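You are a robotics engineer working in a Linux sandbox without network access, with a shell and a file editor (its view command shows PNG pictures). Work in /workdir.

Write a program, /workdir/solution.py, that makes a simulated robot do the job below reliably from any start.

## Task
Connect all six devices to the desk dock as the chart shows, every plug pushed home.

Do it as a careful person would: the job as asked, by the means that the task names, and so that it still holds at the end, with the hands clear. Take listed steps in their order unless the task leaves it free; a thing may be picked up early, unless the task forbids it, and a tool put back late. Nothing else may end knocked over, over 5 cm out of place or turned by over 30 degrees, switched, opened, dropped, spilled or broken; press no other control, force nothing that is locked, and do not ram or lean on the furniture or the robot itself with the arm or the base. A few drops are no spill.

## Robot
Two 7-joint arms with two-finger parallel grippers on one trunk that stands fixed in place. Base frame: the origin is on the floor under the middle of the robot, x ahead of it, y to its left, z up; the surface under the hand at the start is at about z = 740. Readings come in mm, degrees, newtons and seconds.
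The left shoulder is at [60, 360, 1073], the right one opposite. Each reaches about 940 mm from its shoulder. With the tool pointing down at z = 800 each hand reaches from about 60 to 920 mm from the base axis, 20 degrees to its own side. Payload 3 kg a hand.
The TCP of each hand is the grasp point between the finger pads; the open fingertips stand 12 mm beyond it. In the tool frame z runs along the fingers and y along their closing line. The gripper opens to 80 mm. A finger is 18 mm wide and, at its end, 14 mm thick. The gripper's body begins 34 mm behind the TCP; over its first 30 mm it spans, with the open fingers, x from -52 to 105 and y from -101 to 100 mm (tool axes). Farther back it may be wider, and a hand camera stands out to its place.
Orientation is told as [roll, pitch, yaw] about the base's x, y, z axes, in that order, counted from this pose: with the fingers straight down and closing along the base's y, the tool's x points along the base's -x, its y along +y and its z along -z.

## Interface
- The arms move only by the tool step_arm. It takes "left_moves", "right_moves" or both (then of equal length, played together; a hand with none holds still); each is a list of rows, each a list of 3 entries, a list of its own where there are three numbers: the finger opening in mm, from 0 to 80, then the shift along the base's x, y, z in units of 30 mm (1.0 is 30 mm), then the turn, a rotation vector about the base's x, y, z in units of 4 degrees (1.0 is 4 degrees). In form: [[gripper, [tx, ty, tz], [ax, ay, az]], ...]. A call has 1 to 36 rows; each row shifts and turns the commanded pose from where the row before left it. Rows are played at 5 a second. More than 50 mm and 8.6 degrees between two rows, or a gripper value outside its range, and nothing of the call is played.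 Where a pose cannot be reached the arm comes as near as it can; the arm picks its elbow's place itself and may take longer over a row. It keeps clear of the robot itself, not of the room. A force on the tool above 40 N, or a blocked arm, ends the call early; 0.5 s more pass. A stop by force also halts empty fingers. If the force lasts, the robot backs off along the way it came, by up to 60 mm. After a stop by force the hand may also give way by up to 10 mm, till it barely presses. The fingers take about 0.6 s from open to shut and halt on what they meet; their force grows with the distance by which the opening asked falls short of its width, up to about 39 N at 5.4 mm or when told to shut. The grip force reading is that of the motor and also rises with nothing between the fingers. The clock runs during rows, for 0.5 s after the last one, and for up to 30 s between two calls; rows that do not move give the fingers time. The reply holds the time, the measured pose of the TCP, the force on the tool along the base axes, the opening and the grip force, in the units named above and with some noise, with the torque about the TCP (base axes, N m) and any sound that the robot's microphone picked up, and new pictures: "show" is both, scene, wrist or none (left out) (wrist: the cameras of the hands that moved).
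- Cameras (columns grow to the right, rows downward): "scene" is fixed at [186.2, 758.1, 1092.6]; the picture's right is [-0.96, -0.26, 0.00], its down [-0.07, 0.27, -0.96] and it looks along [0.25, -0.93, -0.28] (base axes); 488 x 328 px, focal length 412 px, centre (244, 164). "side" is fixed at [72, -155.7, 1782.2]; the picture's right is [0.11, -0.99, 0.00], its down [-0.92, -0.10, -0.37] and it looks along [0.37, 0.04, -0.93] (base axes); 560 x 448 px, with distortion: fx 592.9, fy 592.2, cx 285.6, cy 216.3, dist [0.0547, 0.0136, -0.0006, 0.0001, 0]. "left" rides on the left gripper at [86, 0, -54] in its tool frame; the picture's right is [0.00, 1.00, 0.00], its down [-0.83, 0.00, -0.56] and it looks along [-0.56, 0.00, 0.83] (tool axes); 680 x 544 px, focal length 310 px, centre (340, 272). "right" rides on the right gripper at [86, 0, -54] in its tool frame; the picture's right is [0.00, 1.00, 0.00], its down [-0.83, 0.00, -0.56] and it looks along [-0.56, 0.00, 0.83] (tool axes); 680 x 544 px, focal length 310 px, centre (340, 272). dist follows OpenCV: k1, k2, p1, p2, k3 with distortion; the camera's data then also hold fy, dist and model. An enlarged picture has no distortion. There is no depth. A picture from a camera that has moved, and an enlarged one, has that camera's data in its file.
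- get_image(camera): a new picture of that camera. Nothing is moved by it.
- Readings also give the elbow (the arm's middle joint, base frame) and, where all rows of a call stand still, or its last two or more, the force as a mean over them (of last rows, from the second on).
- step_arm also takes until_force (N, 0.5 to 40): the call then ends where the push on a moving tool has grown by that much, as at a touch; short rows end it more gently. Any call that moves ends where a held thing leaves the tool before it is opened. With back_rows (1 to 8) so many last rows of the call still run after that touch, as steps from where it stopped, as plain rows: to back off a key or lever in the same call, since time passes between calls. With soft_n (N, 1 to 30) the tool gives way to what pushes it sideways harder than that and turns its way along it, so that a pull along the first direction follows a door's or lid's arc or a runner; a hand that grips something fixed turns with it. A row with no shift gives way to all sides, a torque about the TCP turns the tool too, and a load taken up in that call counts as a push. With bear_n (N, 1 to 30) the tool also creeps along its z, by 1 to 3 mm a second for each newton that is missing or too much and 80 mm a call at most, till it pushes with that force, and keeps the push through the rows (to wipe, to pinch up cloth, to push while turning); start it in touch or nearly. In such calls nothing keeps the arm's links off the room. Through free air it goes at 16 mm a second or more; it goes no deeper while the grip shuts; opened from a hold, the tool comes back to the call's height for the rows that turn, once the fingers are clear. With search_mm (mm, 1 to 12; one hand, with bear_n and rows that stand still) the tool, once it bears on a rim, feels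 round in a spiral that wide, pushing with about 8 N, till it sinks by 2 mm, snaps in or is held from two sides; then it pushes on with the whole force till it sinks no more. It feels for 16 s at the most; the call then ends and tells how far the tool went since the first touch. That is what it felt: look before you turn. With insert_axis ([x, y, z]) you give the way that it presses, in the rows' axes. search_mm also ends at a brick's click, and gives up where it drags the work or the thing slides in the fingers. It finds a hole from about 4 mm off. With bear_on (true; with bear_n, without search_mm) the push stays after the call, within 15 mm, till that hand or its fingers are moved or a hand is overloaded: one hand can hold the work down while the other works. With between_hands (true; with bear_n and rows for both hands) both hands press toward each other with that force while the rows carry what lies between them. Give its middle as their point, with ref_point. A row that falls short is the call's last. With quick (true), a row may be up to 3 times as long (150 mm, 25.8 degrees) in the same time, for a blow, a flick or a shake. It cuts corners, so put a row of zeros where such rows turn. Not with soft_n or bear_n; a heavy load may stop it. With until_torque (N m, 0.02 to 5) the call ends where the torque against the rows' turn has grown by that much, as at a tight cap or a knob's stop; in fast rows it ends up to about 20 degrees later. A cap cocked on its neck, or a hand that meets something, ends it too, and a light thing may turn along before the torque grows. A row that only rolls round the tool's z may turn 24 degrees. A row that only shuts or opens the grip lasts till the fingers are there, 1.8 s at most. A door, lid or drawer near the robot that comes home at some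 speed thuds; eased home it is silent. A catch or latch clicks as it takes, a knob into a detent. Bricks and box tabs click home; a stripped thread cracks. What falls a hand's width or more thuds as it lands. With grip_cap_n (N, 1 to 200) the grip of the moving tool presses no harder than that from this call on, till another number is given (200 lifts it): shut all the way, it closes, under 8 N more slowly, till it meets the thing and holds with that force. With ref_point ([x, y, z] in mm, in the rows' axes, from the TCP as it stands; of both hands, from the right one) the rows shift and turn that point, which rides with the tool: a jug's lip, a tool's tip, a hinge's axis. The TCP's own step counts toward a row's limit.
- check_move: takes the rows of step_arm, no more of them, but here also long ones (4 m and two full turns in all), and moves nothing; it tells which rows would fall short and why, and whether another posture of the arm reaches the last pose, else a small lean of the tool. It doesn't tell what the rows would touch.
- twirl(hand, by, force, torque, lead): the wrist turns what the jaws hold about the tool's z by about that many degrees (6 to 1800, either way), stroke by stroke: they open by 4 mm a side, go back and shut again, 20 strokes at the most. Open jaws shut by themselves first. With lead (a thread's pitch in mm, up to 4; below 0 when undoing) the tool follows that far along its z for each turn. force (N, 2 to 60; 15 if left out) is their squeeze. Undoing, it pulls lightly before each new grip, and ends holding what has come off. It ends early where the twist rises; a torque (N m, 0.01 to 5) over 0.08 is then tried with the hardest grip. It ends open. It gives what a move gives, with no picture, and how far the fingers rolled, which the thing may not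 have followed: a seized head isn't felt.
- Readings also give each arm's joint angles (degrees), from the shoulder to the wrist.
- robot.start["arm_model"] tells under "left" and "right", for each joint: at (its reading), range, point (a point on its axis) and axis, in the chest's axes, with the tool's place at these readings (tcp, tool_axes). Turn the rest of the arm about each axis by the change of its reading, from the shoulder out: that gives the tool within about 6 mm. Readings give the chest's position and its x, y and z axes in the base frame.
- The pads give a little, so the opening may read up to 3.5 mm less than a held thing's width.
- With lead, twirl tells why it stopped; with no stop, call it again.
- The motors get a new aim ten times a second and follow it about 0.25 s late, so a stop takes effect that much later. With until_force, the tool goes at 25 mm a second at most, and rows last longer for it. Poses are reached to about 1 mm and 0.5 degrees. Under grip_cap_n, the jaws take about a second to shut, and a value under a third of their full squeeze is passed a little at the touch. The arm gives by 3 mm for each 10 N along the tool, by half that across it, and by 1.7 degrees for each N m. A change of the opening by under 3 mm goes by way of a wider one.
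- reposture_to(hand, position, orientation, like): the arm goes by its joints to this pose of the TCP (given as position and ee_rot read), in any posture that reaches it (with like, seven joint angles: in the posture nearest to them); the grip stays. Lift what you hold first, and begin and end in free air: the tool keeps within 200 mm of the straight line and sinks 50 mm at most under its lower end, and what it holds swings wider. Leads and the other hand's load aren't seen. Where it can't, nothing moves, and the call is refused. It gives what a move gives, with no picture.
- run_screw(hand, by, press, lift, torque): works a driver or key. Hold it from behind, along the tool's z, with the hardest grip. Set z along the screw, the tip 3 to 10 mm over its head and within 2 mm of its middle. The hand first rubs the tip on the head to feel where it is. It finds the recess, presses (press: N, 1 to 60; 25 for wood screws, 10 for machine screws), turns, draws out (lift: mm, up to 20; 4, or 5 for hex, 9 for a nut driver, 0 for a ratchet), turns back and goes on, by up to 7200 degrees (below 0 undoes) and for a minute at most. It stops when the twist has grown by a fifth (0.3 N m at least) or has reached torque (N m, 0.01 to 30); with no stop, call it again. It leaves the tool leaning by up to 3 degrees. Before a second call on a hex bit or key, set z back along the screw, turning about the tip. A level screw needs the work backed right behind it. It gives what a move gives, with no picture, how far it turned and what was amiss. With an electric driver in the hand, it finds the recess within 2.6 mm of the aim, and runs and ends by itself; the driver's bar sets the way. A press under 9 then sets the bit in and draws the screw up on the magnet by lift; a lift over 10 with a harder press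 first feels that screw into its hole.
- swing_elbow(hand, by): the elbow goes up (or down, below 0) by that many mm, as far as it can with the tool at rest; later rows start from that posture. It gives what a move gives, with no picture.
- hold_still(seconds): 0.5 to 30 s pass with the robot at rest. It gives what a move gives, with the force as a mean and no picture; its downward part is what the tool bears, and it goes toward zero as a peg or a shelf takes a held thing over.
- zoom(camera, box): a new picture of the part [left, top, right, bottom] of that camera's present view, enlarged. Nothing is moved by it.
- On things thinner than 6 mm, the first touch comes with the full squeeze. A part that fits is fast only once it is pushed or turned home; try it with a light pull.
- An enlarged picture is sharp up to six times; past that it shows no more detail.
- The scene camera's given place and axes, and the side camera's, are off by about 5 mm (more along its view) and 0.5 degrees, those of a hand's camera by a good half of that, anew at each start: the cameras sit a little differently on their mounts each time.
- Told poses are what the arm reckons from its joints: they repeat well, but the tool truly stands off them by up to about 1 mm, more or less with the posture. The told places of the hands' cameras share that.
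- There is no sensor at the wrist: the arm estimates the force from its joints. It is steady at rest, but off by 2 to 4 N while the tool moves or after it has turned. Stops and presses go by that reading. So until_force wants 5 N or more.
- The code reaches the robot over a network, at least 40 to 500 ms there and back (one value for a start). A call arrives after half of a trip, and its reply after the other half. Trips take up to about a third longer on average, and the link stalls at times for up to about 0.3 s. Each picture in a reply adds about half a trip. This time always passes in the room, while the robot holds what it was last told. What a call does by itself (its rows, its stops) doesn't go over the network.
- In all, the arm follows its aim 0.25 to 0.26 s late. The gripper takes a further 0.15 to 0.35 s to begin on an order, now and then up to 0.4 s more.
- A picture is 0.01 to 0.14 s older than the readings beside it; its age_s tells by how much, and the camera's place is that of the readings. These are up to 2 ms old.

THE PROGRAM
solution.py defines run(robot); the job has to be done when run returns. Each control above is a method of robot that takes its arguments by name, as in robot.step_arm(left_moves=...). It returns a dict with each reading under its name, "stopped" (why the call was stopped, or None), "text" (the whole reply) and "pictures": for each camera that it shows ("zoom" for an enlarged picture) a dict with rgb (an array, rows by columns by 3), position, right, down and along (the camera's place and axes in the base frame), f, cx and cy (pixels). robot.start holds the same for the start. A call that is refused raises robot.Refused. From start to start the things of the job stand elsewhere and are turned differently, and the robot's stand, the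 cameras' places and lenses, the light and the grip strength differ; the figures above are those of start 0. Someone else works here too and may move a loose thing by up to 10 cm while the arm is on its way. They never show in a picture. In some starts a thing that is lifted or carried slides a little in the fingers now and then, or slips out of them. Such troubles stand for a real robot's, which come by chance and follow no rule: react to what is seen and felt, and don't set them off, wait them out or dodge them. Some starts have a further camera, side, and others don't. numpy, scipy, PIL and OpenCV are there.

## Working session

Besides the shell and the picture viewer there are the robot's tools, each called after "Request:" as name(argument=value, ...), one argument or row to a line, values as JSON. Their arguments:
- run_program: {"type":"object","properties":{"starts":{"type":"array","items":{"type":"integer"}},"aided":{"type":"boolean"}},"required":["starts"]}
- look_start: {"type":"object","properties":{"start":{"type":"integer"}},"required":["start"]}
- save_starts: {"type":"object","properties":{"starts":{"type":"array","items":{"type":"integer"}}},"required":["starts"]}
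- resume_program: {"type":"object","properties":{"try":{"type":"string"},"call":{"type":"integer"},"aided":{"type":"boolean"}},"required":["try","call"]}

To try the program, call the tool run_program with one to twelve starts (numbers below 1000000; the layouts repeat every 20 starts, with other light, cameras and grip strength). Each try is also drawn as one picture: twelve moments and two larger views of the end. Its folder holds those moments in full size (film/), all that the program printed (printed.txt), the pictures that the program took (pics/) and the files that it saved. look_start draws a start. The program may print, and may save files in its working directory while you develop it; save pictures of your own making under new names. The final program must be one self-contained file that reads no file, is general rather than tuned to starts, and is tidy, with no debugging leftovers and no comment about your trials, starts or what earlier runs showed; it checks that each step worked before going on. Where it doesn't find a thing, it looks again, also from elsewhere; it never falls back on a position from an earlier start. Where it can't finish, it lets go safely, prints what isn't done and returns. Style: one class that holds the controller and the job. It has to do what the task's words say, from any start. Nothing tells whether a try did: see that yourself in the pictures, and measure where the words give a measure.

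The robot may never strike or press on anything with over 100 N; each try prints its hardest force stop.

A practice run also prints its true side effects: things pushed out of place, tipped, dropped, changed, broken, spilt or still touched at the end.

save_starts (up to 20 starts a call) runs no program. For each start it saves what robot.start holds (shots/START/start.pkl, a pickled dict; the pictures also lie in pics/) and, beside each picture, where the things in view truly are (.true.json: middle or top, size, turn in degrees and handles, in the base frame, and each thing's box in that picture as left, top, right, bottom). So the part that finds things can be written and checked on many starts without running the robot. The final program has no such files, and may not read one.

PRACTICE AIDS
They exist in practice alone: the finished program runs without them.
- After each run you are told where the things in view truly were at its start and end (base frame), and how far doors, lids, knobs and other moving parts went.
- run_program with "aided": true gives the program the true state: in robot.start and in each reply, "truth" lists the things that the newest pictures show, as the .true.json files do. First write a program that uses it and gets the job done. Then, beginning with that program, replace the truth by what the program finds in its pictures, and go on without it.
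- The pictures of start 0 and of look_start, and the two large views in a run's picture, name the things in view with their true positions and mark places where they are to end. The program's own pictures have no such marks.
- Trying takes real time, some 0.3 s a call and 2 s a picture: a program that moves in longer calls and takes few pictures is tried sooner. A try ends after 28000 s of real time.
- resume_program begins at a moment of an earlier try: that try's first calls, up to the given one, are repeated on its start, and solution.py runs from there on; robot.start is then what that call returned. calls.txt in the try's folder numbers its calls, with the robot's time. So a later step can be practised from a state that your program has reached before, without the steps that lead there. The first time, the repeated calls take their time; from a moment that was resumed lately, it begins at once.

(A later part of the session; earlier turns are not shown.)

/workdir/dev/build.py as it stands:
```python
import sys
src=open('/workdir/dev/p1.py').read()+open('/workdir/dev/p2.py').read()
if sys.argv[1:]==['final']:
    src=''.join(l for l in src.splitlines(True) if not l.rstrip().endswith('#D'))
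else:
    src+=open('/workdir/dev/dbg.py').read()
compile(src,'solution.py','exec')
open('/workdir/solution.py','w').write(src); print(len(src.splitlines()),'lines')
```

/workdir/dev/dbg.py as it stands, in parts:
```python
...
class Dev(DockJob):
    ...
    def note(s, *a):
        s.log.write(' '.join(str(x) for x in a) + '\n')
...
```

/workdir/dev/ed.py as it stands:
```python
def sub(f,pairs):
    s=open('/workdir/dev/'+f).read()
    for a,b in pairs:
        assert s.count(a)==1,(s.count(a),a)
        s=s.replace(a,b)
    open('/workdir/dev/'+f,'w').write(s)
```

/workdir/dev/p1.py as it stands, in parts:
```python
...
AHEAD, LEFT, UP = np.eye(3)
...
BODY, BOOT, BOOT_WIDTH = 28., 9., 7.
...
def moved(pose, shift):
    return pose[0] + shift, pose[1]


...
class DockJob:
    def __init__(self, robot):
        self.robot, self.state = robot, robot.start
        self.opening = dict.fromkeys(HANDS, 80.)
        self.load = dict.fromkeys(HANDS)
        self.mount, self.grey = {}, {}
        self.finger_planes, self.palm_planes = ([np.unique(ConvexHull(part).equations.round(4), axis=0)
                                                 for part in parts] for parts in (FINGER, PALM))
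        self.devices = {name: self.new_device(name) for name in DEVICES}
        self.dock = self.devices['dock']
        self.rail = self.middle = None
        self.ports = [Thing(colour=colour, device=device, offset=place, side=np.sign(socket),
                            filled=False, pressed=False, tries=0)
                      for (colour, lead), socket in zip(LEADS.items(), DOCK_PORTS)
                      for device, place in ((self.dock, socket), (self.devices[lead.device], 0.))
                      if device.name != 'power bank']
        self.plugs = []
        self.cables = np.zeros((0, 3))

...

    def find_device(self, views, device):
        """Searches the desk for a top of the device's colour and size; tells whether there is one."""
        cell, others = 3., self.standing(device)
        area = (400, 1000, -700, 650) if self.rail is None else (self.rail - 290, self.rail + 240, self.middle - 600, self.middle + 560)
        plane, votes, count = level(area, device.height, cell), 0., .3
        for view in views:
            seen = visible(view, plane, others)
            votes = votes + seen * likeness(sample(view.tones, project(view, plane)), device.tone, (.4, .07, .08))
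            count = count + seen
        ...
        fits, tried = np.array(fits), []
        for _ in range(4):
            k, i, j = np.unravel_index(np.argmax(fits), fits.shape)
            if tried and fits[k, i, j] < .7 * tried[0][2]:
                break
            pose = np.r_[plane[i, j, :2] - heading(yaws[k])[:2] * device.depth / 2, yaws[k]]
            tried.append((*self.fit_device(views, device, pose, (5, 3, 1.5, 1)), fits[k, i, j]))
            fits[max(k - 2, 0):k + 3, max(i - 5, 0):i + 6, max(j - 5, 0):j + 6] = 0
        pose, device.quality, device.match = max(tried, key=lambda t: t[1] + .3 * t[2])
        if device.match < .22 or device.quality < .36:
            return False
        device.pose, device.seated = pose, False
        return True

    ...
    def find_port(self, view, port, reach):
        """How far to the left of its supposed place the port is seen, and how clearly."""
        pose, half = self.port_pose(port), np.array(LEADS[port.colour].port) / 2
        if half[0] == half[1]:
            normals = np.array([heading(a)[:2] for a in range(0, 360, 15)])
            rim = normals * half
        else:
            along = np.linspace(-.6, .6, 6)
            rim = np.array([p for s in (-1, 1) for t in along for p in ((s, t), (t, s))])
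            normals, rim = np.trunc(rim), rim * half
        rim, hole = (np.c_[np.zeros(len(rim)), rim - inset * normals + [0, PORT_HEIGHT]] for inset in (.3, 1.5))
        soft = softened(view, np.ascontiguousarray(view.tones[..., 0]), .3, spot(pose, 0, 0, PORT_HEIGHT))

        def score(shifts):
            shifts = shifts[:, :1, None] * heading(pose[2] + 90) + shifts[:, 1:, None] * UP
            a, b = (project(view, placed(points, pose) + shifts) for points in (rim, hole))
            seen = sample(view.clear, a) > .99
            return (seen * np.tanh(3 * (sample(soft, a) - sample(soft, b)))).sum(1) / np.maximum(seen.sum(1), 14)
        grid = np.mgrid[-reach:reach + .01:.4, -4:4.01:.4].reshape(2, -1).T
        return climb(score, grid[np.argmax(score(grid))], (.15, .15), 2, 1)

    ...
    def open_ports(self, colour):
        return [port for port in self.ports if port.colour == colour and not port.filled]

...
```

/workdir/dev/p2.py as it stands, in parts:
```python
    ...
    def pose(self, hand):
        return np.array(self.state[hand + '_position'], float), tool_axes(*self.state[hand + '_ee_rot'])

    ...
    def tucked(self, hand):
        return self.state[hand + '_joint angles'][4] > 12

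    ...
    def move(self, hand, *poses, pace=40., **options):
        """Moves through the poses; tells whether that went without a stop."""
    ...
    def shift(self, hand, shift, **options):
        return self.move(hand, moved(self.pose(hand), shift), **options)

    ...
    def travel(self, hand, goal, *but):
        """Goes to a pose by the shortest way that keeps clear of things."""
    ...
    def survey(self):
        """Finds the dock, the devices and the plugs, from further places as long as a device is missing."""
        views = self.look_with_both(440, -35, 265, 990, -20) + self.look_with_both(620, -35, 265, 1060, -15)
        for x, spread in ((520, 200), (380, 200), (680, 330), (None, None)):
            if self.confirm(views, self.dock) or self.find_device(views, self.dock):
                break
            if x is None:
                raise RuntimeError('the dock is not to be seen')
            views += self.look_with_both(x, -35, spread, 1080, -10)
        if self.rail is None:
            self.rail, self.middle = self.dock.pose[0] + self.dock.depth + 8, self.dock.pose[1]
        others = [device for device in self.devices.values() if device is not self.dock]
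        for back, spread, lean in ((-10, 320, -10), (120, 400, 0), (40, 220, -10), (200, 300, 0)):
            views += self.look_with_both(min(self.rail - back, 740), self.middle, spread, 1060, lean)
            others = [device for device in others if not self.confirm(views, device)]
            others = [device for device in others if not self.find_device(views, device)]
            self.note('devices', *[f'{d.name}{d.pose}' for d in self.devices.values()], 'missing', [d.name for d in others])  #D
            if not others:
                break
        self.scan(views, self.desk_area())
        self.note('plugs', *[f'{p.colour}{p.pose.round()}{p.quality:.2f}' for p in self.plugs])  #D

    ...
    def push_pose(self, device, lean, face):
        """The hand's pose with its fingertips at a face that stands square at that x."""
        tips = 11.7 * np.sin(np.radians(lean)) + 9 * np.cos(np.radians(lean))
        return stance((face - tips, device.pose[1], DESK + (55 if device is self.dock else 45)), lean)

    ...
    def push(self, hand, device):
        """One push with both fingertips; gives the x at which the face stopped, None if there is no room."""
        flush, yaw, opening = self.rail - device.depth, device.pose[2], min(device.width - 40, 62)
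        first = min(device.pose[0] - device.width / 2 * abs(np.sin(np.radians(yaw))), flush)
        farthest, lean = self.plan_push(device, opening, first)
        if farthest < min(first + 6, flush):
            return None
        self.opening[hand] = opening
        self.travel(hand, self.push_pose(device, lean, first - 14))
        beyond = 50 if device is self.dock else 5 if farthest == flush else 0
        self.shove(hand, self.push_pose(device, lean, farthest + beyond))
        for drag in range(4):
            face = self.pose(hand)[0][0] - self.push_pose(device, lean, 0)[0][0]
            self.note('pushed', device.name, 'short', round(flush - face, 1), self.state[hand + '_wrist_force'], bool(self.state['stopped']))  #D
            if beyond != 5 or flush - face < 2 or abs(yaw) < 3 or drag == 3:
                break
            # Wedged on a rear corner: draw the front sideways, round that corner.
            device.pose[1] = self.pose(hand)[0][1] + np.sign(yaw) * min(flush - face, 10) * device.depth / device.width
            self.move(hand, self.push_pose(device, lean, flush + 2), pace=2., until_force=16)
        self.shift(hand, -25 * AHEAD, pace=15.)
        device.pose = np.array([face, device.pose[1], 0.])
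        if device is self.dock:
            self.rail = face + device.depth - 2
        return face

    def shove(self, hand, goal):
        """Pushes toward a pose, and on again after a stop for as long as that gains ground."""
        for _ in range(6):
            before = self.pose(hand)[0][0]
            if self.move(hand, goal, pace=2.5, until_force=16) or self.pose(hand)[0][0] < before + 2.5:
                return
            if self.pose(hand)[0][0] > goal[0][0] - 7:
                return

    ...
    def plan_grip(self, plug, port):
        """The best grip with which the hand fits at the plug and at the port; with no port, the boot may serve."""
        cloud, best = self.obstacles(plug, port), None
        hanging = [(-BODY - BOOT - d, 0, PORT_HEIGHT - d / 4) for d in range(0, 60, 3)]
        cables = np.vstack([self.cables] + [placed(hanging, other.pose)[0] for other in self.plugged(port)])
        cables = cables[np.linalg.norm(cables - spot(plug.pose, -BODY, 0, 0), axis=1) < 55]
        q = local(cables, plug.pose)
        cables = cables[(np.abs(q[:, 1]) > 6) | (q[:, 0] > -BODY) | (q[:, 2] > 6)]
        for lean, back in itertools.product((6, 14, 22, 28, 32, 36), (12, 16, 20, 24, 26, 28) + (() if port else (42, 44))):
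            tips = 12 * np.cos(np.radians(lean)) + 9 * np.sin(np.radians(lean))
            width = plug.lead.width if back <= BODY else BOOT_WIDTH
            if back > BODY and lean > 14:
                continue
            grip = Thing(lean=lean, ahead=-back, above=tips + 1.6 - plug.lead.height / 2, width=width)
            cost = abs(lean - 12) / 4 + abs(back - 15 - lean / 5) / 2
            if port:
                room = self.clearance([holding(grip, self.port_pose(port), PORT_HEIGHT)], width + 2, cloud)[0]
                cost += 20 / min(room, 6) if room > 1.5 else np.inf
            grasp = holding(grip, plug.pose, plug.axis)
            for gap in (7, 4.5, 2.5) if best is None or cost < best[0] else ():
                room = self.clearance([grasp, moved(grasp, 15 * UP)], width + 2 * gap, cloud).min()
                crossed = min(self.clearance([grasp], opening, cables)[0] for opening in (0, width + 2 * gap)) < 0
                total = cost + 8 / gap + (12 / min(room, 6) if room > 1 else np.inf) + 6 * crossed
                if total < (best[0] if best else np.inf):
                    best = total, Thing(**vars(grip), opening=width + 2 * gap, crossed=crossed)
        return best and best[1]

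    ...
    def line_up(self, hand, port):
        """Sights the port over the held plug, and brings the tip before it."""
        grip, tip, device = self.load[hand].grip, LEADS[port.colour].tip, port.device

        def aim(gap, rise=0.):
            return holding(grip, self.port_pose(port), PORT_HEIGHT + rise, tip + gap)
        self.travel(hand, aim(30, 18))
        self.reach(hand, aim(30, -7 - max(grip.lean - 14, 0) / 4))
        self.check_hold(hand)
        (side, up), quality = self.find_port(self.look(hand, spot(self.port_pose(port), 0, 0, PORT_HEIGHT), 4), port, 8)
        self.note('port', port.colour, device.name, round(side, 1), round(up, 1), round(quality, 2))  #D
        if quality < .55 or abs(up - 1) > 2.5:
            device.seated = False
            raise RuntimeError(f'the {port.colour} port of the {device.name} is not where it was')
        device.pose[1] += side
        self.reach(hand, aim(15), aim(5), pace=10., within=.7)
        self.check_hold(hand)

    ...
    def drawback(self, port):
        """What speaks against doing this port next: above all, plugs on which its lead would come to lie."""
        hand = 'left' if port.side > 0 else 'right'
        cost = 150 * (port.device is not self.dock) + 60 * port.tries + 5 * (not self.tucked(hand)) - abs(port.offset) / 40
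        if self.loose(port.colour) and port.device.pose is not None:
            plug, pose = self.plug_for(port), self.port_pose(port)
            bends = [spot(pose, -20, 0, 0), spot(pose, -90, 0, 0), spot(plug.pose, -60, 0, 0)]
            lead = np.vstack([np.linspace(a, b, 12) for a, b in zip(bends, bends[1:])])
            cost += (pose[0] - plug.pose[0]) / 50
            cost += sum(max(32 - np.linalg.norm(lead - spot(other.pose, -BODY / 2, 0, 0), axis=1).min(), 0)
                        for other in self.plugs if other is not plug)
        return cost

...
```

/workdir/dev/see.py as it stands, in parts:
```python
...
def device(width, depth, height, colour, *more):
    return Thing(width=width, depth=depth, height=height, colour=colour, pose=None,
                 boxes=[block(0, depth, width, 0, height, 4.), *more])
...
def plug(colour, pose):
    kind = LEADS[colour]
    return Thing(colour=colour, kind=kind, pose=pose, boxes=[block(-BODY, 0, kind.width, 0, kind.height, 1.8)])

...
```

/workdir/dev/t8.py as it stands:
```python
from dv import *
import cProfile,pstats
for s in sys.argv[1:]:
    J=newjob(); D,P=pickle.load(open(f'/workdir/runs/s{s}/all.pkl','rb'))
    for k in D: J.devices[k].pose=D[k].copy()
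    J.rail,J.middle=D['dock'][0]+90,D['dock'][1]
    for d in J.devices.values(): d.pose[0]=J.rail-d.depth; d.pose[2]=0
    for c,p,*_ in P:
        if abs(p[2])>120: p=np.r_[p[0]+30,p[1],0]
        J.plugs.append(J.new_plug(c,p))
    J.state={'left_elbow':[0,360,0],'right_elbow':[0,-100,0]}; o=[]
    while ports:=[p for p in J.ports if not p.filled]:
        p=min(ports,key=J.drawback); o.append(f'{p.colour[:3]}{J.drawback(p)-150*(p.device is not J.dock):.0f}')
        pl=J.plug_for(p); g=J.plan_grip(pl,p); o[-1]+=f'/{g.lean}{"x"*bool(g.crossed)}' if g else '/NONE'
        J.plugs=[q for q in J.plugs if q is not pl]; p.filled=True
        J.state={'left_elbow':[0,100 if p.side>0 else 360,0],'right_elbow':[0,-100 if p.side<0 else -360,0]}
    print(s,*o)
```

View /workdir/runs/018_start46/film.png

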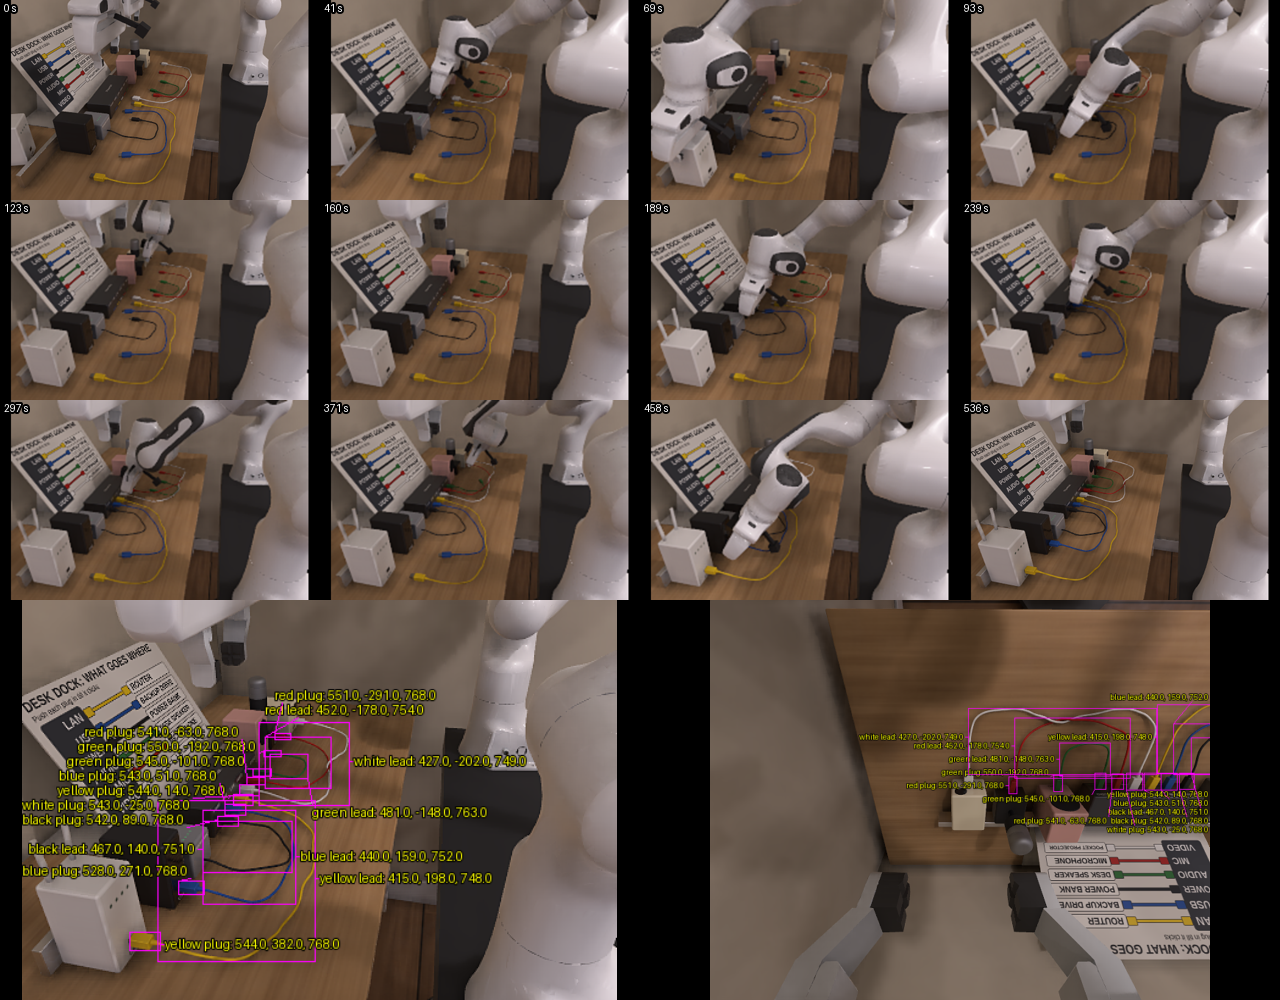

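```bash
cd /workdir/dev; python - <<'E'
from ed import sub
sub('p1.py',[
("    def find_device(self, views, device):","    def find_device(self, views, device, least=.63):"),
('''        pose, device.quality, device.match = max(tried, key=lambda t: t[1] + .3 * t[2])
        if device.match < .22 or device.quality < .36:
            return False
''','''        pose, contrast, match = max(tried, key=lambda t: t[1] + .4 * t[2])
        self.note('found', device.name, pose, round(contrast, 2), round(match, 2))  #D
        if contrast + .4 * match < least or match < .1:
            return False
'''),
("-reach:reach + .01:.4, -4:4.01:.4]","-reach:reach + .01:.4, -4:6.01:.4]"),
("offset=place, side=np.sign(socket),\n","offset=place, socket=socket, side=np.sign(socket),\n"),
])
sub('p2.py',[
('''        for back, spread, lean in ((-10, 320, -10), (120, 400, 0), (40, 220, -10), (200, 300, 0)):
''','''        for back, spread, lean, least in ((-10, 320, -10, .65), (120, 400, 0, .63), (40, 220, -10, .6), (200, 300, 0, .55)):
'''),
("if not self.find_device(views, device)]","if not self.find_device(views, device, least)]"),
("self.find_device(views, self.dock):","self.find_device(views, self.dock, .55):"),
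("abs(up - 1) > 2.5:","abs(up - 1) > 4:"),
('''        self.travel(hand, self.push_pose(device, lean, first - 14))
''','''        self.travel(hand, moved(self.push_pose(device, lean, first - 14), -2 * UP))
'''),
("        self.shove(hand, self.push_pose(device, lean, farthest + beyond))\n","        self.shove(hand, (farthest + beyond - first + 14) * AHEAD)\n"),
('''            device.pose[1] = self.pose(hand)[0][1] + np.sign(yaw) * min(flush - face, 10) * device.depth / device.width
            self.move(hand, self.push_pose(device, lean, flush + 2), pace=2., until_force=16)
''','''            across = np.sign(yaw) * min(flush - face, 10) * device.depth / device.width
            self.shift(hand, (flush + 2 - face) * AHEAD + across * LEFT, pace=2., until_force=16)
            device.pose[1] = self.pose(hand)[0][1]
'''),
('''    def shove(self, hand, goal):
        """Pushes toward a pose, and on again after a stop for as long as that gains ground."""
''','''    def shove(self, hand, way):
        """Pushes, rising a little so as not to pin the thing down, and on after a stop while that gains ground."""
        goal = moved(self.pose(hand), way + min(.07 * way[0], 6) * UP)
'''),
('''            if back > BODY and lean > 14:
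''','''            if lean > 14 and (back > BODY or abs(plug.pose[2]) > 48):
'''),
('''        cost = 150 * (port.device is not self.dock) + 60 * port.tries + 5 * (not self.tucked(hand)) - abs(port.offset) / 40
''','''        early = port.device is not self.dock and len(self.open_ports(port.colour)) > 1
        cost = 150 * early + 60 * port.tries + 25 * (not self.tucked(hand)) - abs(port.socket) / 5
'''),
('''        """What speaks against doing this port next: above all, plugs on which its lead would come to lie."""
''','''        """What speaks against doing this port next. A lead goes into the dock first, inner leads before the
        outer ones that loop round them, and no lead should come to lie on another's plug."""
'''),
])
E
sed -i "s/J.state={'left_elbow':\[0,360,0\],'right_elbow':\[0,-100,0\]}/J.state={'left_joint angles':[0]*7,'right_joint angles':[40]*7}/; s/J.state={'left_elbow'.*360,0\]}/J.state={'left_joint angles':[40*p.side]*7,'right_joint angles':[-40*p.side]*7}/; s/{J.drawback(p)-150\*(p.device is not J.dock):.0f}/{\"\" if p.device is J.dock else \"*\"}{J.drawback(p)+abs(p.socket)\/5:.0f}/" t8.py; python t8.py $(seq 20 39) | sed 's/\/[0-9]*x\?//g'
```

```text
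20 gre9 gre*2 red1 red*2 whi2NONE whi*2 bla29 blu2 blu*1 yel2 yel*3NONE
21 red1 gre1 gre*1 red*2 whi3 whi*1 blu26 bla3 blu*1 yel2 yel*3
22 gre3 gre*3 red1 red*1 whi4 whi*2 bla27 blu5 blu*2 yel2 yel*2
23 gre1 gre*1 red1 red*2 whi3 whi*1 bla26NONE blu1 blu*1 yel2 yel*2
24 gre2 gre*2 red2 red*3 whi3 whi*1 bla27 blu2 blu*2 yel2 yel*2
25 gre2 gre*2 bla26 blu4 blu*3 yel1 yel*1 whi26 red3 red*2 whi*-1NONE
26 gre11 gre*3 whi6 red2 red*2 whi*2 bla27 blu1 blu*2 yel1 yel*1
27 red1 gre2 gre*2 red*2 whi2 whi*1 bla26NONE blu1 blu*1 yel4 yel*2
28 gre2 gre*2 red1 red*1 whi1 whi*1 bla32 blu2 blu*2 yel3 yel*4
29 gre2 gre*2 red2 red*2 whi6 whi*2 bla27 blu2 blu*1 yel2 yel*2NONE
30 red1 gre2 gre*1 red*2 whi2 whi*2 bla27 blu2 blu*2 yel1 yel*4
31 gre1 gre*1 whi1 red3 red*2 whi*2 bla31 yel1NONE blu1 blu*1 yel*1
32 red1 gre1 gre*2 red*1 whi2 whi*2 bla27 blu1 blu*1 yel3 yel*2
33 gre1 gre*2 red6 red*2 whi6 whi*1 bla26 blu2 blu*1 yel2 yel*2
34 gre1 gre*1 red2 red*2 whi1 whi*1 bla28 blu2 blu*2 yel3 yel*1
35 gre1 gre*2 red1 red*1 whi1NONE whi*1 bla26 blu1 blu*1 yel1 yel*1
36 gre1 gre*1 red2 red*2 whi1 whi*1 blu31 bla2 blu*1 yel3 yel*3NONE
37 gre6 gre*2 whi1 red1 red*1 whi*1 bla26 blu1 blu*1 yel1 yel*1
38 gre5 gre*2 red1 red*2 bla26 blu2 blu*3 yel1 yel*2NONE whi29 whi*2
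39 gre3 gre*2 red3 red*2 whi1 whi*1 bla27 blu3 blu*2 yel1 yel*1NONE
```

```bash
cd /workdir; python dev/build.py
```

```text
1196 lines
```

Request:
run_program(
  starts=[52,53,54,55,56,57,58,59,60,63,65,70],
)

```text
start 52: the program ran to its end; ended at 470 s after 274 calls; force stops 0; side effects: none; picture: runs/019_start52/film.png
truly, at the start (base frame, mm): yellow lead middle [295.0, 174.0, 742.0]; yellow plug middle [381.0, -33.0, 747.0], turned -101.0 degrees; yellow plug middle [455.0, 331.0, 747.0], turned -102.0 degrees; blue lead middle [393.0, 113.0, 742.0]; blue plug middle [488.0, -3.0, 745.0], turned -90.0 degrees; blue plug middle [488.0, 228.0, 745.0], turned -90.0 degrees; black lead middle [424.0, 100.0, 744.0]; black plug middle [458.0, 38.0, 745.0], turned -92.0 degrees; green lead middle [399.0, -225.0, 745.0]; green plug middle [471.0, -192.0, 745.0], turned -99.0 degrees; green plug middle [460.0, -273.0, 745.0], turned -93.0 degrees; red lead middle [406.0, -246.0, 744.0]; red plug middle [487.0, -132.0, 745.0], turned -93.0 degrees; red plug middle [509.0, -360.0, 745.0], turned -90.0 degrees; white lead middle [308.0, -290.0, 742.0]; white plug middle [414.0, -93.0, 745.0], turned -85.0 degrees
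truly, at the end (base frame, mm): yellow lead middle [418.0, 148.0, 749.0]; yellow plug middle [545.0, -36.0, 768.0], turned -90.0 degrees; yellow plug middle [545.0, 336.0, 768.0], turned -90.0 degrees; blue lead middle [442.0, 114.0, 752.0]; blue plug middle [543.0, 2.0, 768.0], turned -90.0 degrees; blue plug middle [528.0, 228.0, 768.0], turned -91.0 degrees; black lead middle [471.0, 87.0, 751.0]; black plug middle [543.0, 40.0, 768.0], turned -90.0 degrees; green lead middle [481.0, -193.0, 762.0]; green plug middle [545.0, -150.0, 768.0], turned -90.0 degrees; green plug middle [551.0, -233.0, 768.0], turned -90.0 degrees; red lead middle [467.0, -236.0, 760.0]; red plug middle [542.0, -111.0, 768.0], turned -90.0 degrees; red plug middle [552.0, -352.0, 768.0], turned -90.0 degrees; white lead middle [414.0, -261.0, 749.0]; white plug middle [543.0, -73.0, 768.0], turned -90.0 degrees
t 469.9 views 56 calls 274

start 53: the program ran to its end; ended at 614 s after 371 calls; force stops 1, the hardest at 40 N; side effects: none; picture: runs/019_start53/film.png
truly, at the start (base frame, mm): yellow lead middle [413.0, 77.0, 742.0]; yellow plug middle [557.0, -95.0, 747.0], turned -84.0 degrees; yellow plug middle [519.0, 274.0, 747.0], turned -84.0 degrees; blue lead middle [461.0, 71.0, 742.0]; blue plug middle [551.0, -48.0, 745.0], turned -92.0 degrees; blue plug middle [560.0, 182.0, 745.0], turned -92.0 degrees; black lead middle [538.0, 57.0, 744.0]; black plug middle [571.0, -6.0, 745.0], turned -92.0 degrees; green lead middle [489.0, -241.0, 743.0]; green plug middle [569.0, -234.0, 745.0], turned -120.0 degrees; green plug middle [524.0, -314.0, 745.0], turned -120.0 degrees; red lead middle [435.0, -306.0, 743.0]; red plug middle [485.0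, -167.0, 746.0], turned -71.0 degrees; red plug middle [562.0, -384.0, 745.0], turned -71.0 degrees; white lead middle [462.0, -321.0, 743.0]; white plug middle [579.0, -132.0, 745.0], turned -90.0 degrees
truly, at the end (base frame, mm): yellow lead middle [519.0, 103.0, 749.0]; yellow plug middle [645.0, -83.0, 768.0], turned -90.0 degrees; yellow plug middle [645.0, 293.0, 768.0], turned -90.0 degrees; blue lead middle [538.0, 56.0, 753.0]; blue plug middle [643.0, -45.0, 768.0], turned -90.0 degrees; blue plug middle [628.0, 161.0, 768.0], turned -90.0 degrees; black lead middle [566.0, 40.0, 752.0]; black plug middle [643.0, -7.0, 768.0], turned -90.0 degrees; green lead middle [581.0, -234.0, 761.0]; green plug middle [646.0, -197.0, 768.0], turned -90.0 degrees; green plug middle [650.0, -280.0, 768.0], turned -89.0 degrees; red lead middle [551.0, -267.0, 752.0]; red plug middle [642.0, -158.0, 767.0], turned -90.0 degrees; red plug middle [652.0, -374.0, 768.0], turned -90.0 degrees; white lead middle [528.0, -298.0, 749.0]; white plug middle [643.0, -120.0, 768.0], turned -90.0 degrees
473 s: the drive does not come to stand against the rail
528 s: the drive does not come to stand against the rail
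t 614.3 views 74 calls 371

start 54: the program ran to its end; ended at 514 s after 268 calls; force stops 1, the hardest at 40 N; side effects: none; picture: runs/019_start54/film.png
truly, at the start (base frame, mm): yellow lead middle [350.0, 266.0, 742.0]; yellow plug middle [417.0, 53.0, 747.0], turned -107.0 degrees; yellow plug middle [523.0, 408.0, 747.0], turned -107.0 degrees; blue lead middle [403.0, 205.0, 742.0]; blue plug middle [508.0, 99.0, 745.0], turned -85.0 degrees; blue plug middle [486.0, 329.0, 745.0], turned -85.0 degrees; black lead middle [452.0, 207.0, 744.0]; black plug middle [481.0, 143.0, 745.0], turned -95.0 degrees; green lead middle [466.0, -127.0, 743.0]; green plug middle [537.0, -87.0, 745.0], turned -95.0 degrees; green plug middle [528.0, -179.0, 745.0], turned -95.0 degrees; red lead middle [412.0, -136.0, 742.0]; red plug middle [495.0, -14.0, 745.0], turned -87.0 degrees; red plug middle [513.0, -241.0, 745.0], turned -83.0 degrees; white lead middle [411.0, -168.0, 742.0]; white plug middle [533.0, 21.0, 745.0], turned -89.0 degrees
truly, at the end (base frame, mm): yellow lead middle [466.0, 233.0, 749.0]; yellow plug middle [595.0, 52.0, 768.0], turned -90.0 degrees; yellow plug middle [595.0, 416.0, 768.0], turned -90.0 degrees; blue lead middle [492.0, 205.0, 753.0]; blue plug middle [593.0, 90.0, 768.0], turned -90.0 degrees; blue plug middle [578.0, 331.0, 768.0], turned -89.0 degrees; black lead middle [519.0, 177.0, 751.0]; black plug middle [593.0, 128.0, 768.0], turned -90.0 degrees; green lead middle [531.0, -106.0, 763.0]; green plug middle [595.0, -62.0, 768.0], turned -90.0 degrees; green plug middle [600.0, -149.0, 768.0], turned -90.0 degrees; red lead middle [504.0, -137.0, 752.0]; red plug middle [592.0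, -24.0, 768.0], turned -90.0 degrees; red plug middle [602.0, -247.0, 768.0], turned -90.0 degrees; white lead middle [457.0, -163.0, 749.0]; white plug middle [592.0, 14.0, 768.0], turned -88.0 degrees
t 514.0 views 55 calls 268

start 55: the program ran to its end; ended at 500 s after 293 calls; force stops 0; side effects: none; picture: runs/019_start55/film.png
truly, at the start (base frame, mm): yellow lead middle [465.0, 45.0, 742.0]; yellow plug middle [590.0, -141.0, 747.0], turned -90.0 degrees; yellow plug middle [590.0, 230.0, 747.0], turned -90.0 degrees; blue lead middle [494.0, 13.0, 742.0]; blue plug middle [588.0, -103.0, 745.0], turned -90.0 degrees; blue plug middle [588.0, 128.0, 745.0], turned -90.0 degrees; black lead middle [523.0, -9.0, 744.0]; black plug middle [563.0, -68.0, 745.0], turned -86.0 degrees; green lead middle [506.0, -334.0, 743.0]; green plug middle [579.0, -301.0, 745.0], turned -100.0 degrees; green plug middle [563.0, -391.0, 745.0], turned -100.0 degrees; red lead middle [482.0, -332.0, 742.0]; red plug middle [570.0, -213.0, 745.0], turned -88.0 degrees; red plug middle [579.0, -444.0, 745.0], turned -88.0 degrees; white lead middle [451.0, -359.0, 742.0]; white plug middle [579.0, -175.0, 745.0], turned -91.0 degrees
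truly, at the end (base frame, mm): yellow lead middle [520.0, 53.0, 748.0]; yellow plug middle [645.0, -134.0, 768.0], turned -90.0 degrees; yellow plug middle [645.0, 246.0, 767.0], turned -90.0 degrees; blue lead middle [543.0, 19.0, 752.0]; blue plug middle [643.0, -96.0, 768.0], turned -90.0 degrees; blue plug middle [627.0, 141.0, 768.0], turned -89.0 degrees; black lead middle [567.0, -12.0, 753.0]; black plug middle [643.0, -58.0, 768.0], turned -90.0 degrees; green lead middle [582.0, -290.0, 762.0]; green plug middle [646.0, -248.0, 768.0], turned -90.0 degrees; green plug middle [651.0, -338.0, 768.0], turned -90.0 degrees; red lead middle [554.0, -321.0, 752.0]; red plug middle [642.0, -210.0, 767.0], turned -90.0 degrees; red plug middle [652.0, -432.0, 768.0], turned -90.0 degrees; white lead middle [510.0, -350.0, 749.0]; white plug middle [643.0, -172.0, 768.0], turned -90.0 degrees
t 499.9 views 58 calls 293

start 56: the program ran to its end; ended at 420 s after 266 calls; force stops 0; side effects: none; picture: runs/019_start56/film.png
truly, at the start (base frame, mm): yellow lead middle [371.0, 75.0, 736.0]; yellow plug middle [499.0, -108.0, 747.0], turned -89.0 degrees; yellow plug middle [492.0, 263.0, 747.0], turned -89.0 degrees; blue lead middle [516.0, 110.0, 742.0]; blue plug middle [614.0, -2.0, 745.0], turned -87.0 degrees; blue plug middle [606.0, 229.0, 745.0], turned -88.0 degrees; black lead middle [523.0, 81.0, 746.0]; black plug middle [546.0, 12.0, 746.0], turned -103.0 degrees; green lead middle [520.0, -277.0, 743.0]; green plug middle [588.0, -233.0, 745.0], turned -92.0 degrees; green plug middle [584.0, -325.0, 745.0], turned -92.0 degrees; red lead middle [453.0, -277.0, 742.0]; red plug middle [546.0, -162.0, 745.0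], turned -90.0 degrees; red plug middle [545.0, -393.0, 745.0], turned -90.0 degrees; white lead middle [455.0, -317.0, 742.0]; white plug middle [576.0, -128.0, 745.0], turned -89.0 degrees
truly, at the end (base frame, mm): yellow lead middle [447.0, 73.0, 746.0]; yellow plug middle [645.0, -91.0, 768.0], turned -90.0 degrees; yellow plug middle [492.0, 263.0, 747.0], turned -89.0 degrees; blue lead middle [541.0, 56.0, 752.0]; blue plug middle [643.0, -53.0, 768.0], turned -90.0 degrees; blue plug middle [628.0, 169.0, 768.0], turned -90.0 degrees; black lead middle [571.0, 40.0, 753.0]; black plug middle [643.0, -15.0, 769.0], turned -90.0 degrees; green lead middle [583.0, -256.0, 764.0]; green plug middle [645.0, -205.0, 768.0], turned -90.0 degrees; green plug middle [650.0, -304.0, 768.0], turned -90.0 degrees; red lead middle [555.0, -283.0, 752.0]; red plug middle [642.0, -167.0, 768.0], turned -90.0 degrees; red plug middle [652.0, -398.0, 768.0], turned -90.0 degrees; white lead middle [511.0, -310.0, 749.0]; white plug middle [643.0, -129.0, 768.0], turned -90.0 degrees
53 s: no way to carry the router
76 s: no way to carry the router
383 s: no way to carry the router
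385 s: no way to carry the router
386 s: no way to carry the router
387 s: no way to carry the router
389 s: no way to carry the router
Not done: the yellow plug in the router.
t 420.1 views 59 calls 266

start 57: the program ran to its end; ended at 474 s after 275 calls; force stops 1, the hardest at 40 N; side effects: none; picture: runs/019_start57/film.png
truly, at the start (base frame, mm): yellow lead middle [351.0, 148.0, 742.0]; yellow plug middle [482.0, -33.0, 747.0], turned -88.0 degrees; yellow plug middle [470.0, 338.0, 747.0], turned -88.0 degrees; blue lead middle [392.0, 108.0, 742.0]; blue plug middle [498.0, 3.0, 745.0], turned -84.0 degrees; blue plug middle [474.0, 233.0, 745.0], turned -84.0 degrees; black lead middle [448.0, 104.0, 744.0]; black plug middle [483.0, 42.0, 745.0], turned -91.0 degrees; green lead middle [372.0, -199.0, 745.0]; green plug middle [448.0, -168.0, 746.0], turned -103.0 degrees; green plug middle [425.0, -260.0, 746.0], turned -104.0 degrees; red lead middle [421.0, -243.0, 742.0]; red plug middle [505.0, -121.0, 745.0], turned -86.0 degrees; red plug middle [523.0, -351.0, 745.0], turned -86.0 degrees; white lead middle [360.0, -274.0, 742.0]; white plug middle [483.0, -87.0, 745.0], turned -90.0 degrees
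truly, at the end (base frame, mm): yellow lead middle [412.0, 140.0, 749.0]; yellow plug middle [545.0, -34.0, 768.0], turned -90.0 degrees; yellow plug middle [545.0, 313.0, 768.0], turned -90.0 degrees; blue lead middle [438.0, 104.0, 752.0]; blue plug middle [543.0, 4.0, 768.0], turned -90.0 degrees; blue plug middle [528.0, 210.0, 768.0], turned -90.0 degrees; black lead middle [471.0, 92.0, 751.0]; black plug middle [543.0, 42.0, 768.0], turned -90.0 degrees; green lead middle [483.0, -190.0, 760.0]; green plug middle [545.0, -148.0, 768.0], turned -90.0 degrees; green plug middle [551.0, -244.0, 768.0], turned -90.0 degrees; red lead middle [457.0, -230.0, 752.0]; red plug middle [542.0, -109.0, 768.0], turned -90.0 degrees; red plug middle [552.0, -348.0, 768.0], turned -90.0 degrees; white lead middle [414.0, -261.0, 749.0]; white plug middle [543.0, -71.0, 768.0], turned -90.0 degrees
170 s: the right hand falls short
t 473.5 views 54 calls 275

start 58: the program ran to its end; ended at 432 s after 270 calls; force stops 0; side effects: none; picture: runs/019_start58/film.png
truly, at the start (base frame, mm): yellow lead middle [400.0, 158.0, 744.0]; yellow plug middle [547.0, -5.0, 747.0], turned -84.0 degrees; yellow plug middle [505.0, 363.0, 747.0], turned -78.0 degrees; blue lead middle [365.0, 145.0, 742.0]; blue plug middle [476.0, 45.0, 745.0], turned -83.0 degrees; blue plug middle [443.0, 270.0, 745.0], turned -82.0 degrees; black lead middle [501.0, 144.0, 744.0]; black plug middle [540.0, 85.0, 745.0], turned -87.0 degrees; green lead middle [437.0, -196.0, 743.0]; green plug middle [486.0, -132.0, 745.0], turned -72.0 degrees; green plug middle [514.0, -220.0, 745.0], turned -72.0 degrees; red lead middle [423.0, -158.0, 742.0]; red plug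 middle [539.0, -65.0, 745.0], turned -102.0 degrees; red plug middle [490.0, -291.0, 745.0], turned -102.0 degrees; white lead middle [315.0, -215.0, 737.0]; white plug middle [382.0, -13.0, 745.0], turned -81.0 degrees
truly, at the end (base frame, mm): yellow lead middle [469.0, 203.0, 749.0]; yellow plug middle [595.0, 18.0, 768.0], turned -90.0 degrees; yellow plug middle [595.0, 393.0, 768.0], turned -90.0 degrees; blue lead middle [492.0, 169.0, 752.0]; blue plug middle [593.0, 56.0, 768.0], turned -90.0 degrees; blue plug middle [578.0, 287.0, 768.0], turned -90.0 degrees; black lead middle [522.0, 141.0, 752.0]; black plug middle [593.0, 94.0, 768.0], turned -90.0 degrees; green lead middle [532.0, -142.0, 763.0]; green plug middle [596.0, -95.0, 768.0], turned -90.0 degrees; green plug middle [601.0, -188.0, 768.0], turned -90.0 degrees; red lead middle [505.0, -175.0, 752.0]; red plug middle [591.0, -58.0, 768.0], turned -90.0 degrees; red plug middle [602.0, -291.0, 768.0], turned -90.0 degrees; white lead middle [461.0, -198.0, 749.0]; white plug middle [593.0, -19.0, 768.0], turned -90.0 degrees
t 431.8 views 54 calls 270

start 59: the program ran to its end; ended at 463 s after 273 calls; force stops 0; side effects: none; picture: runs/019_start59/film.png
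truly, at the start (base frame, mm): yellow lead middle [436.0, 142.0, 742.0]; yellow plug middle [565.0, -41.0, 747.0], turned -89.0 degrees; yellow plug middle [558.0, 330.0, 747.0], turned -89.0 degrees; blue lead middle [375.0, 104.0, 744.0]; blue plug middle [473.0, -11.0, 746.0], turned -91.0 degrees; blue plug middle [467.0, 214.0, 746.0], turned -94.0 degrees; black lead middle [483.0, 130.0, 744.0]; black plug middle [510.0, 65.0, 745.0], turned -98.0 degrees; green lead middle [435.0, -227.0, 743.0]; green plug middle [464.0, -152.0, 745.0], turned -56.0 degrees; green plug middle [516.0, -228.0, 745.0], turned -56.0 degrees; red lead middle [395.0, -233.0, 745.0]; red plug middle [460.0, -101.0, 746.0], turned -78.0 degrees; red plug middle [511.0, -327.0, 745.0], turned -78.0 degrees; white lead middle [412.0, -264.0, 742.0]; white plug middle [527.0, -76.0, 745.0], turned -92.0 degrees
truly, at the end (base frame, mm): yellow lead middle [469.0, 147.0, 749.0]; yellow plug middle [595.0, -41.0, 768.0], turned -90.0 degrees; yellow plug middle [594.0, 339.0, 768.0], turned -90.0 degrees; blue lead middle [492.0, 110.0, 753.0]; blue plug middle [592.0, -3.0, 768.0], turned -90.0 degrees; blue plug middle [578.0, 228.0, 768.0], turned -90.0 degrees; black lead middle [517.0, 92.0, 751.0]; black plug middle [593.0, 35.0, 768.0], turned -90.0 degrees; green lead middle [532.0, -201.0, 764.0]; green plug middle [595.0, -155.0, 768.0], turned -90.0 degrees; green plug middle [601.0, -246.0, 768.0], turned -90.0 degrees; red lead middle [503.0, -229.0, 752.0]; red plug middle [591.0, -117.0, 768.0], turned -90.0 degrees; red plug middle [601.0, -339.0, 768.0], turned -89.0 degrees; white lead middle [461.0, -260.0, 749.0]; white plug middle [592.0, -79.0, 768.0],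 turned -90.0 degrees
t 463.3 views 56 calls 273

start 60: the program ran to its end; ended at 446 s after 271 calls; force stops 0; side effects: none; picture: runs/019_start60/film.png
truly, at the start (base frame, mm): yellow lead middle [311.0, 77.0, 742.0]; yellow plug middle [458.0, -92.0, 747.0], turned -83.0 degrees; yellow plug middle [413.0, 276.0, 747.0], turned -83.0 degrees; blue lead middle [376.0, 76.0, 743.0]; blue plug middle [461.0, -43.0, 745.0], turned -93.0 degrees; blue plug middle [480.0, 187.0, 745.0], turned -92.0 degrees; black lead middle [393.0, 82.0, 745.0]; black plug middle [422.0, 22.0, 745.0], turned -96.0 degrees; green lead middle [381.0, -279.0, 745.0]; green plug middle [421.0, -212.0, 746.0], turned -68.0 degrees; green plug middle [461.0, -286.0, 745.0], turned -61.0 degrees; red lead middle [394.0, -285.0, 742.0]; red plug middle [496.0, -178.0, 745.0], turned -93.0 degrees; red plug middle [478.0, -408.0, 745.0], turned -95.0 degrees; white lead middle [331.0, -312.0, 742.0]; white plug middle [459.0, -129.0, 745.0], turned -91.0 degrees
truly, at the end (base frame, mm): yellow lead middle [420.0, 97.0, 748.0]; yellow plug middle [545.0, -91.0, 768.0], turned -90.0 degrees; yellow plug middle [545.0, 290.0, 768.0], turned -90.0 degrees; blue lead middle [445.0, 51.0, 754.0]; blue plug middle [543.0, -53.0, 768.0], turned -90.0 degrees; blue plug middle [528.0, 182.0, 768.0], turned -90.0 degrees; black lead middle [465.0, 42.0, 751.0]; black plug middle [543.0, -15.0, 768.0], turned -90.0 degrees; green lead middle [482.0, -252.0, 763.0]; green plug middle [545.0, -205.0, 768.0], turned -90.0 degrees; green plug middle [551.0, -297.0, 768.0], turned -90.0 degrees; red lead middle [456.0, -286.0, 752.0]; red plug middle [542.0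, -167.0, 768.0], turned -90.0 degrees; red plug middle [552.0, -403.0, 768.0], turned -90.0 degrees; white lead middle [413.0, -311.0, 749.0]; white plug middle [543.0, -129.0, 768.0], turned -90.0 degrees
t 445.9 views 57 calls 271

start 63: the program ran to its end; ended at 513 s after 290 calls; force stops 1, the hardest at 40 N; side effects: none; picture: runs/019_start63/film.png
truly, at the start (base frame, mm): yellow lead middle [354.0, 84.0, 742.0]; yellow plug middle [474.0, -105.0, 747.0], turned -92.0 degrees; yellow plug middle [485.0, 265.0, 747.0], turned -92.0 degrees; blue lead middle [444.0, 63.0, 742.0]; blue plug middle [538.0, -53.0, 745.0], turned -90.0 degrees; blue plug middle [538.0, 178.0, 745.0], turned -90.0 degrees; black lead middle [494.0, 38.0, 744.0]; black plug middle [533.0, -21.0, 745.0], turned -86.0 degrees; green lead middle [471.0, -244.0, 743.0]; green plug middle [546.0, -213.0, 745.0], turned -102.0 degrees; green plug middle [527.0, -303.0, 745.0], turned -102.0 degrees; red lead middle [414.0, -271.0, 742.0]; red plug middle [515.0, -163.0, 745.0], turned -94.0 degrees; red plug middle [498.0, -393.0, 745.0], turned -94.0 degrees; white lead middle [414.0, -315.0, 742.0]; white plug middle [538.0, -129.0, 745.0], turned -90.0 degrees
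truly, at the end (base frame, mm): yellow lead middle [464.0, 78.0, 749.0]; yellow plug middle [595.0, -96.0, 768.0], turned -90.0 degrees; yellow plug middle [595.0, 259.0, 768.0], turned -90.0 degrees; blue lead middle [490.0, 51.0, 752.0]; blue plug middle [593.0, -58.0, 768.0], turned -90.0 degrees; blue plug middle [578.0, 163.0, 768.0], turned -90.0 degrees; black lead middle [518.0, 28.0, 752.0]; black plug middle [593.0, -20.0, 768.0], turned -90.0 degrees; green lead middle [533.0, -261.0, 764.0]; green plug middle [595.0, -210.0, 768.0], turned -90.0 degrees; green plug middle [600.0, -310.0, 768.0], turned -90.0 degrees; red lead middle [506.0, -290.0, 752.0]; red plug middle [592.0, -171.0, 768.0], turned -90.0 degrees; red plug middle [602.0, -407.0, 768.0], turned -90.0 degrees; white lead middle [462.0, -317.0, 749.0]; white plug middle [593.0, -134.0, 768.0], turned -89.0 degrees
350 s: the fingers did not close on the black plug alone
t 512.8 views 59 calls 290

start 65: the program ran to its end; ended at 539 s after 301 calls; force stops 0; side effects: none; picture: runs/019_start65/film.png
truly, at the start (base frame, mm): yellow lead middle [410.0, 133.0, 743.0]; yellow plug middle [527.0, -58.0, 747.0], turned -93.0 degrees; yellow plug middle [543.0, 313.0, 747.0], turned -93.0 degrees; blue lead middle [333.0, 75.0, 742.0]; blue plug middle [397.0, -60.0, 745.0], turned -104.0 degrees; blue plug middle [452.0, 164.0, 745.0], turned -104.0 degrees; black lead middle [503.0, 96.0, 744.0]; black plug middle [538.0, 35.0, 745.0], turned -90.0 degrees; green lead middle [431.0, -208.0, 746.0]; green plug middle [502.0, -169.0, 746.0], turned -96.0 degrees; green plug middle [491.0, -264.0, 746.0], turned -99.0 degrees; red lead middle [388.0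, -233.0, 743.0]; red plug middle [468.0, -109.0, 745.0], turned -83.0 degrees; red plug middle [493.0, -334.0, 746.0], turned -82.0 degrees; white lead middle [467.0, -318.0, 742.0]; white plug middle [551.0, -110.0, 745.0], turned -81.0 degrees
truly, at the end (base frame, mm): yellow lead middle [477.0, 152.0, 749.0]; yellow plug middle [595.0, -41.0, 768.0], turned -90.0 degrees; yellow plug middle [595.0, 310.0, 768.0], turned -90.0 degrees; blue lead middle [490.0, 105.0, 753.0]; blue plug middle [593.0, -3.0, 768.0], turned -90.0 degrees; blue plug middle [578.0, 218.0, 768.0], turned -90.0 degrees; black lead middle [524.0, 85.0, 751.0]; black plug middle [593.0, 35.0, 768.0], turned -90.0 degrees; green lead middle [531.0, -194.0, 762.0]; green plug middle [596.0, -155.0, 768.0], turned -90.0 degrees; green plug middle [601.0, -240.0, 768.0], turned -89.0 degrees; red lead middle [505.0, -233.0, 752.0]; red plug middle [592.0, -117.0, 768.0], turned -90.0 degrees; red plug middle [601.0, -348.0, 768.0], turned -89.0 degrees; white lead middle [464.0, -259.0, 749.0]; white plug middle [593.0, -79.0, 767.0], turned -90.0 degrees
t 539.4 views 58 calls 301

start 70: the program ran to its end; ended at 435 s after 267 calls; force stops 0; side effects: none; picture: runs/019_start70/film.png
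truly, at the start (base frame, mm): yellow lead middle [406.0, 95.0, 742.0]; yellow plug middle [581.0, -44.0, 747.0], turned -72.0 degrees; yellow plug middle [469.0, 309.0, 747.0], turned -72.0 degrees; blue lead middle [441.0, 126.0, 742.0]; blue plug middle [537.0, 12.0, 745.0], turned -89.0 degrees; blue plug middle [534.0, 243.0, 745.0], turned -89.0 degrees; black lead middle [504.0, 129.0, 744.0]; black plug middle [526.0, 61.0, 745.0], turned -102.0 degrees; green lead middle [522.0, -263.0, 743.0]; green plug middle [572.0, -199.0, 745.0], turned -73.0 degrees; green plug middle [600.0, -287.0, 745.0], turned -72.0 degrees; red lead middle [488.0, -212.0, 742.0]; red plug middle [612.0, -130.0, 745.0], turned -108.0 degrees; red plug middle [542.0, -351.0, 745.0], turned -108.0 degrees; white lead middle [416.0, -273.0, 742.0]; white plug middle [549.0, -93.0, 745.0], turned -93.0 degrees
truly, at the end (base frame, mm): yellow lead middle [520.0, 147.0, 749.0]; yellow plug middle [645.0, -41.0, 768.0], turned -90.0 degrees; yellow plug middle [645.0, 339.0, 768.0], turned -90.0 degrees; blue lead middle [544.0, 115.0, 752.0]; blue plug middle [643.0, -3.0, 768.0], turned -90.0 degrees; blue plug middle [628.0, 241.0, 768.0], turned -90.0 degrees; black lead middle [566.0, 84.0, 753.0]; black plug middle [643.0, 35.0, 768.0], turned -90.0 degrees; green lead middle [581.0, -197.0, 767.0]; green plug middle [645.0, -155.0, 768.0], turned -90.0 degrees; green plug middle [650.0, -239.0, 768.0], turned -90.0 degrees; red lead middle [553.0, -226.0, 752.0]; red plug middle [642.0, -117.0, 768.0], turned -90.0 degrees; red plug middle [652.0, -334.0, 768.0], turned -90.0 degrees; white lead middle [513.0, -262.0, 749.0]; white plug middle [643.0, -79.0, 768.0],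 turned -90.0 degrees
t 435.3 views 54 calls 267
```

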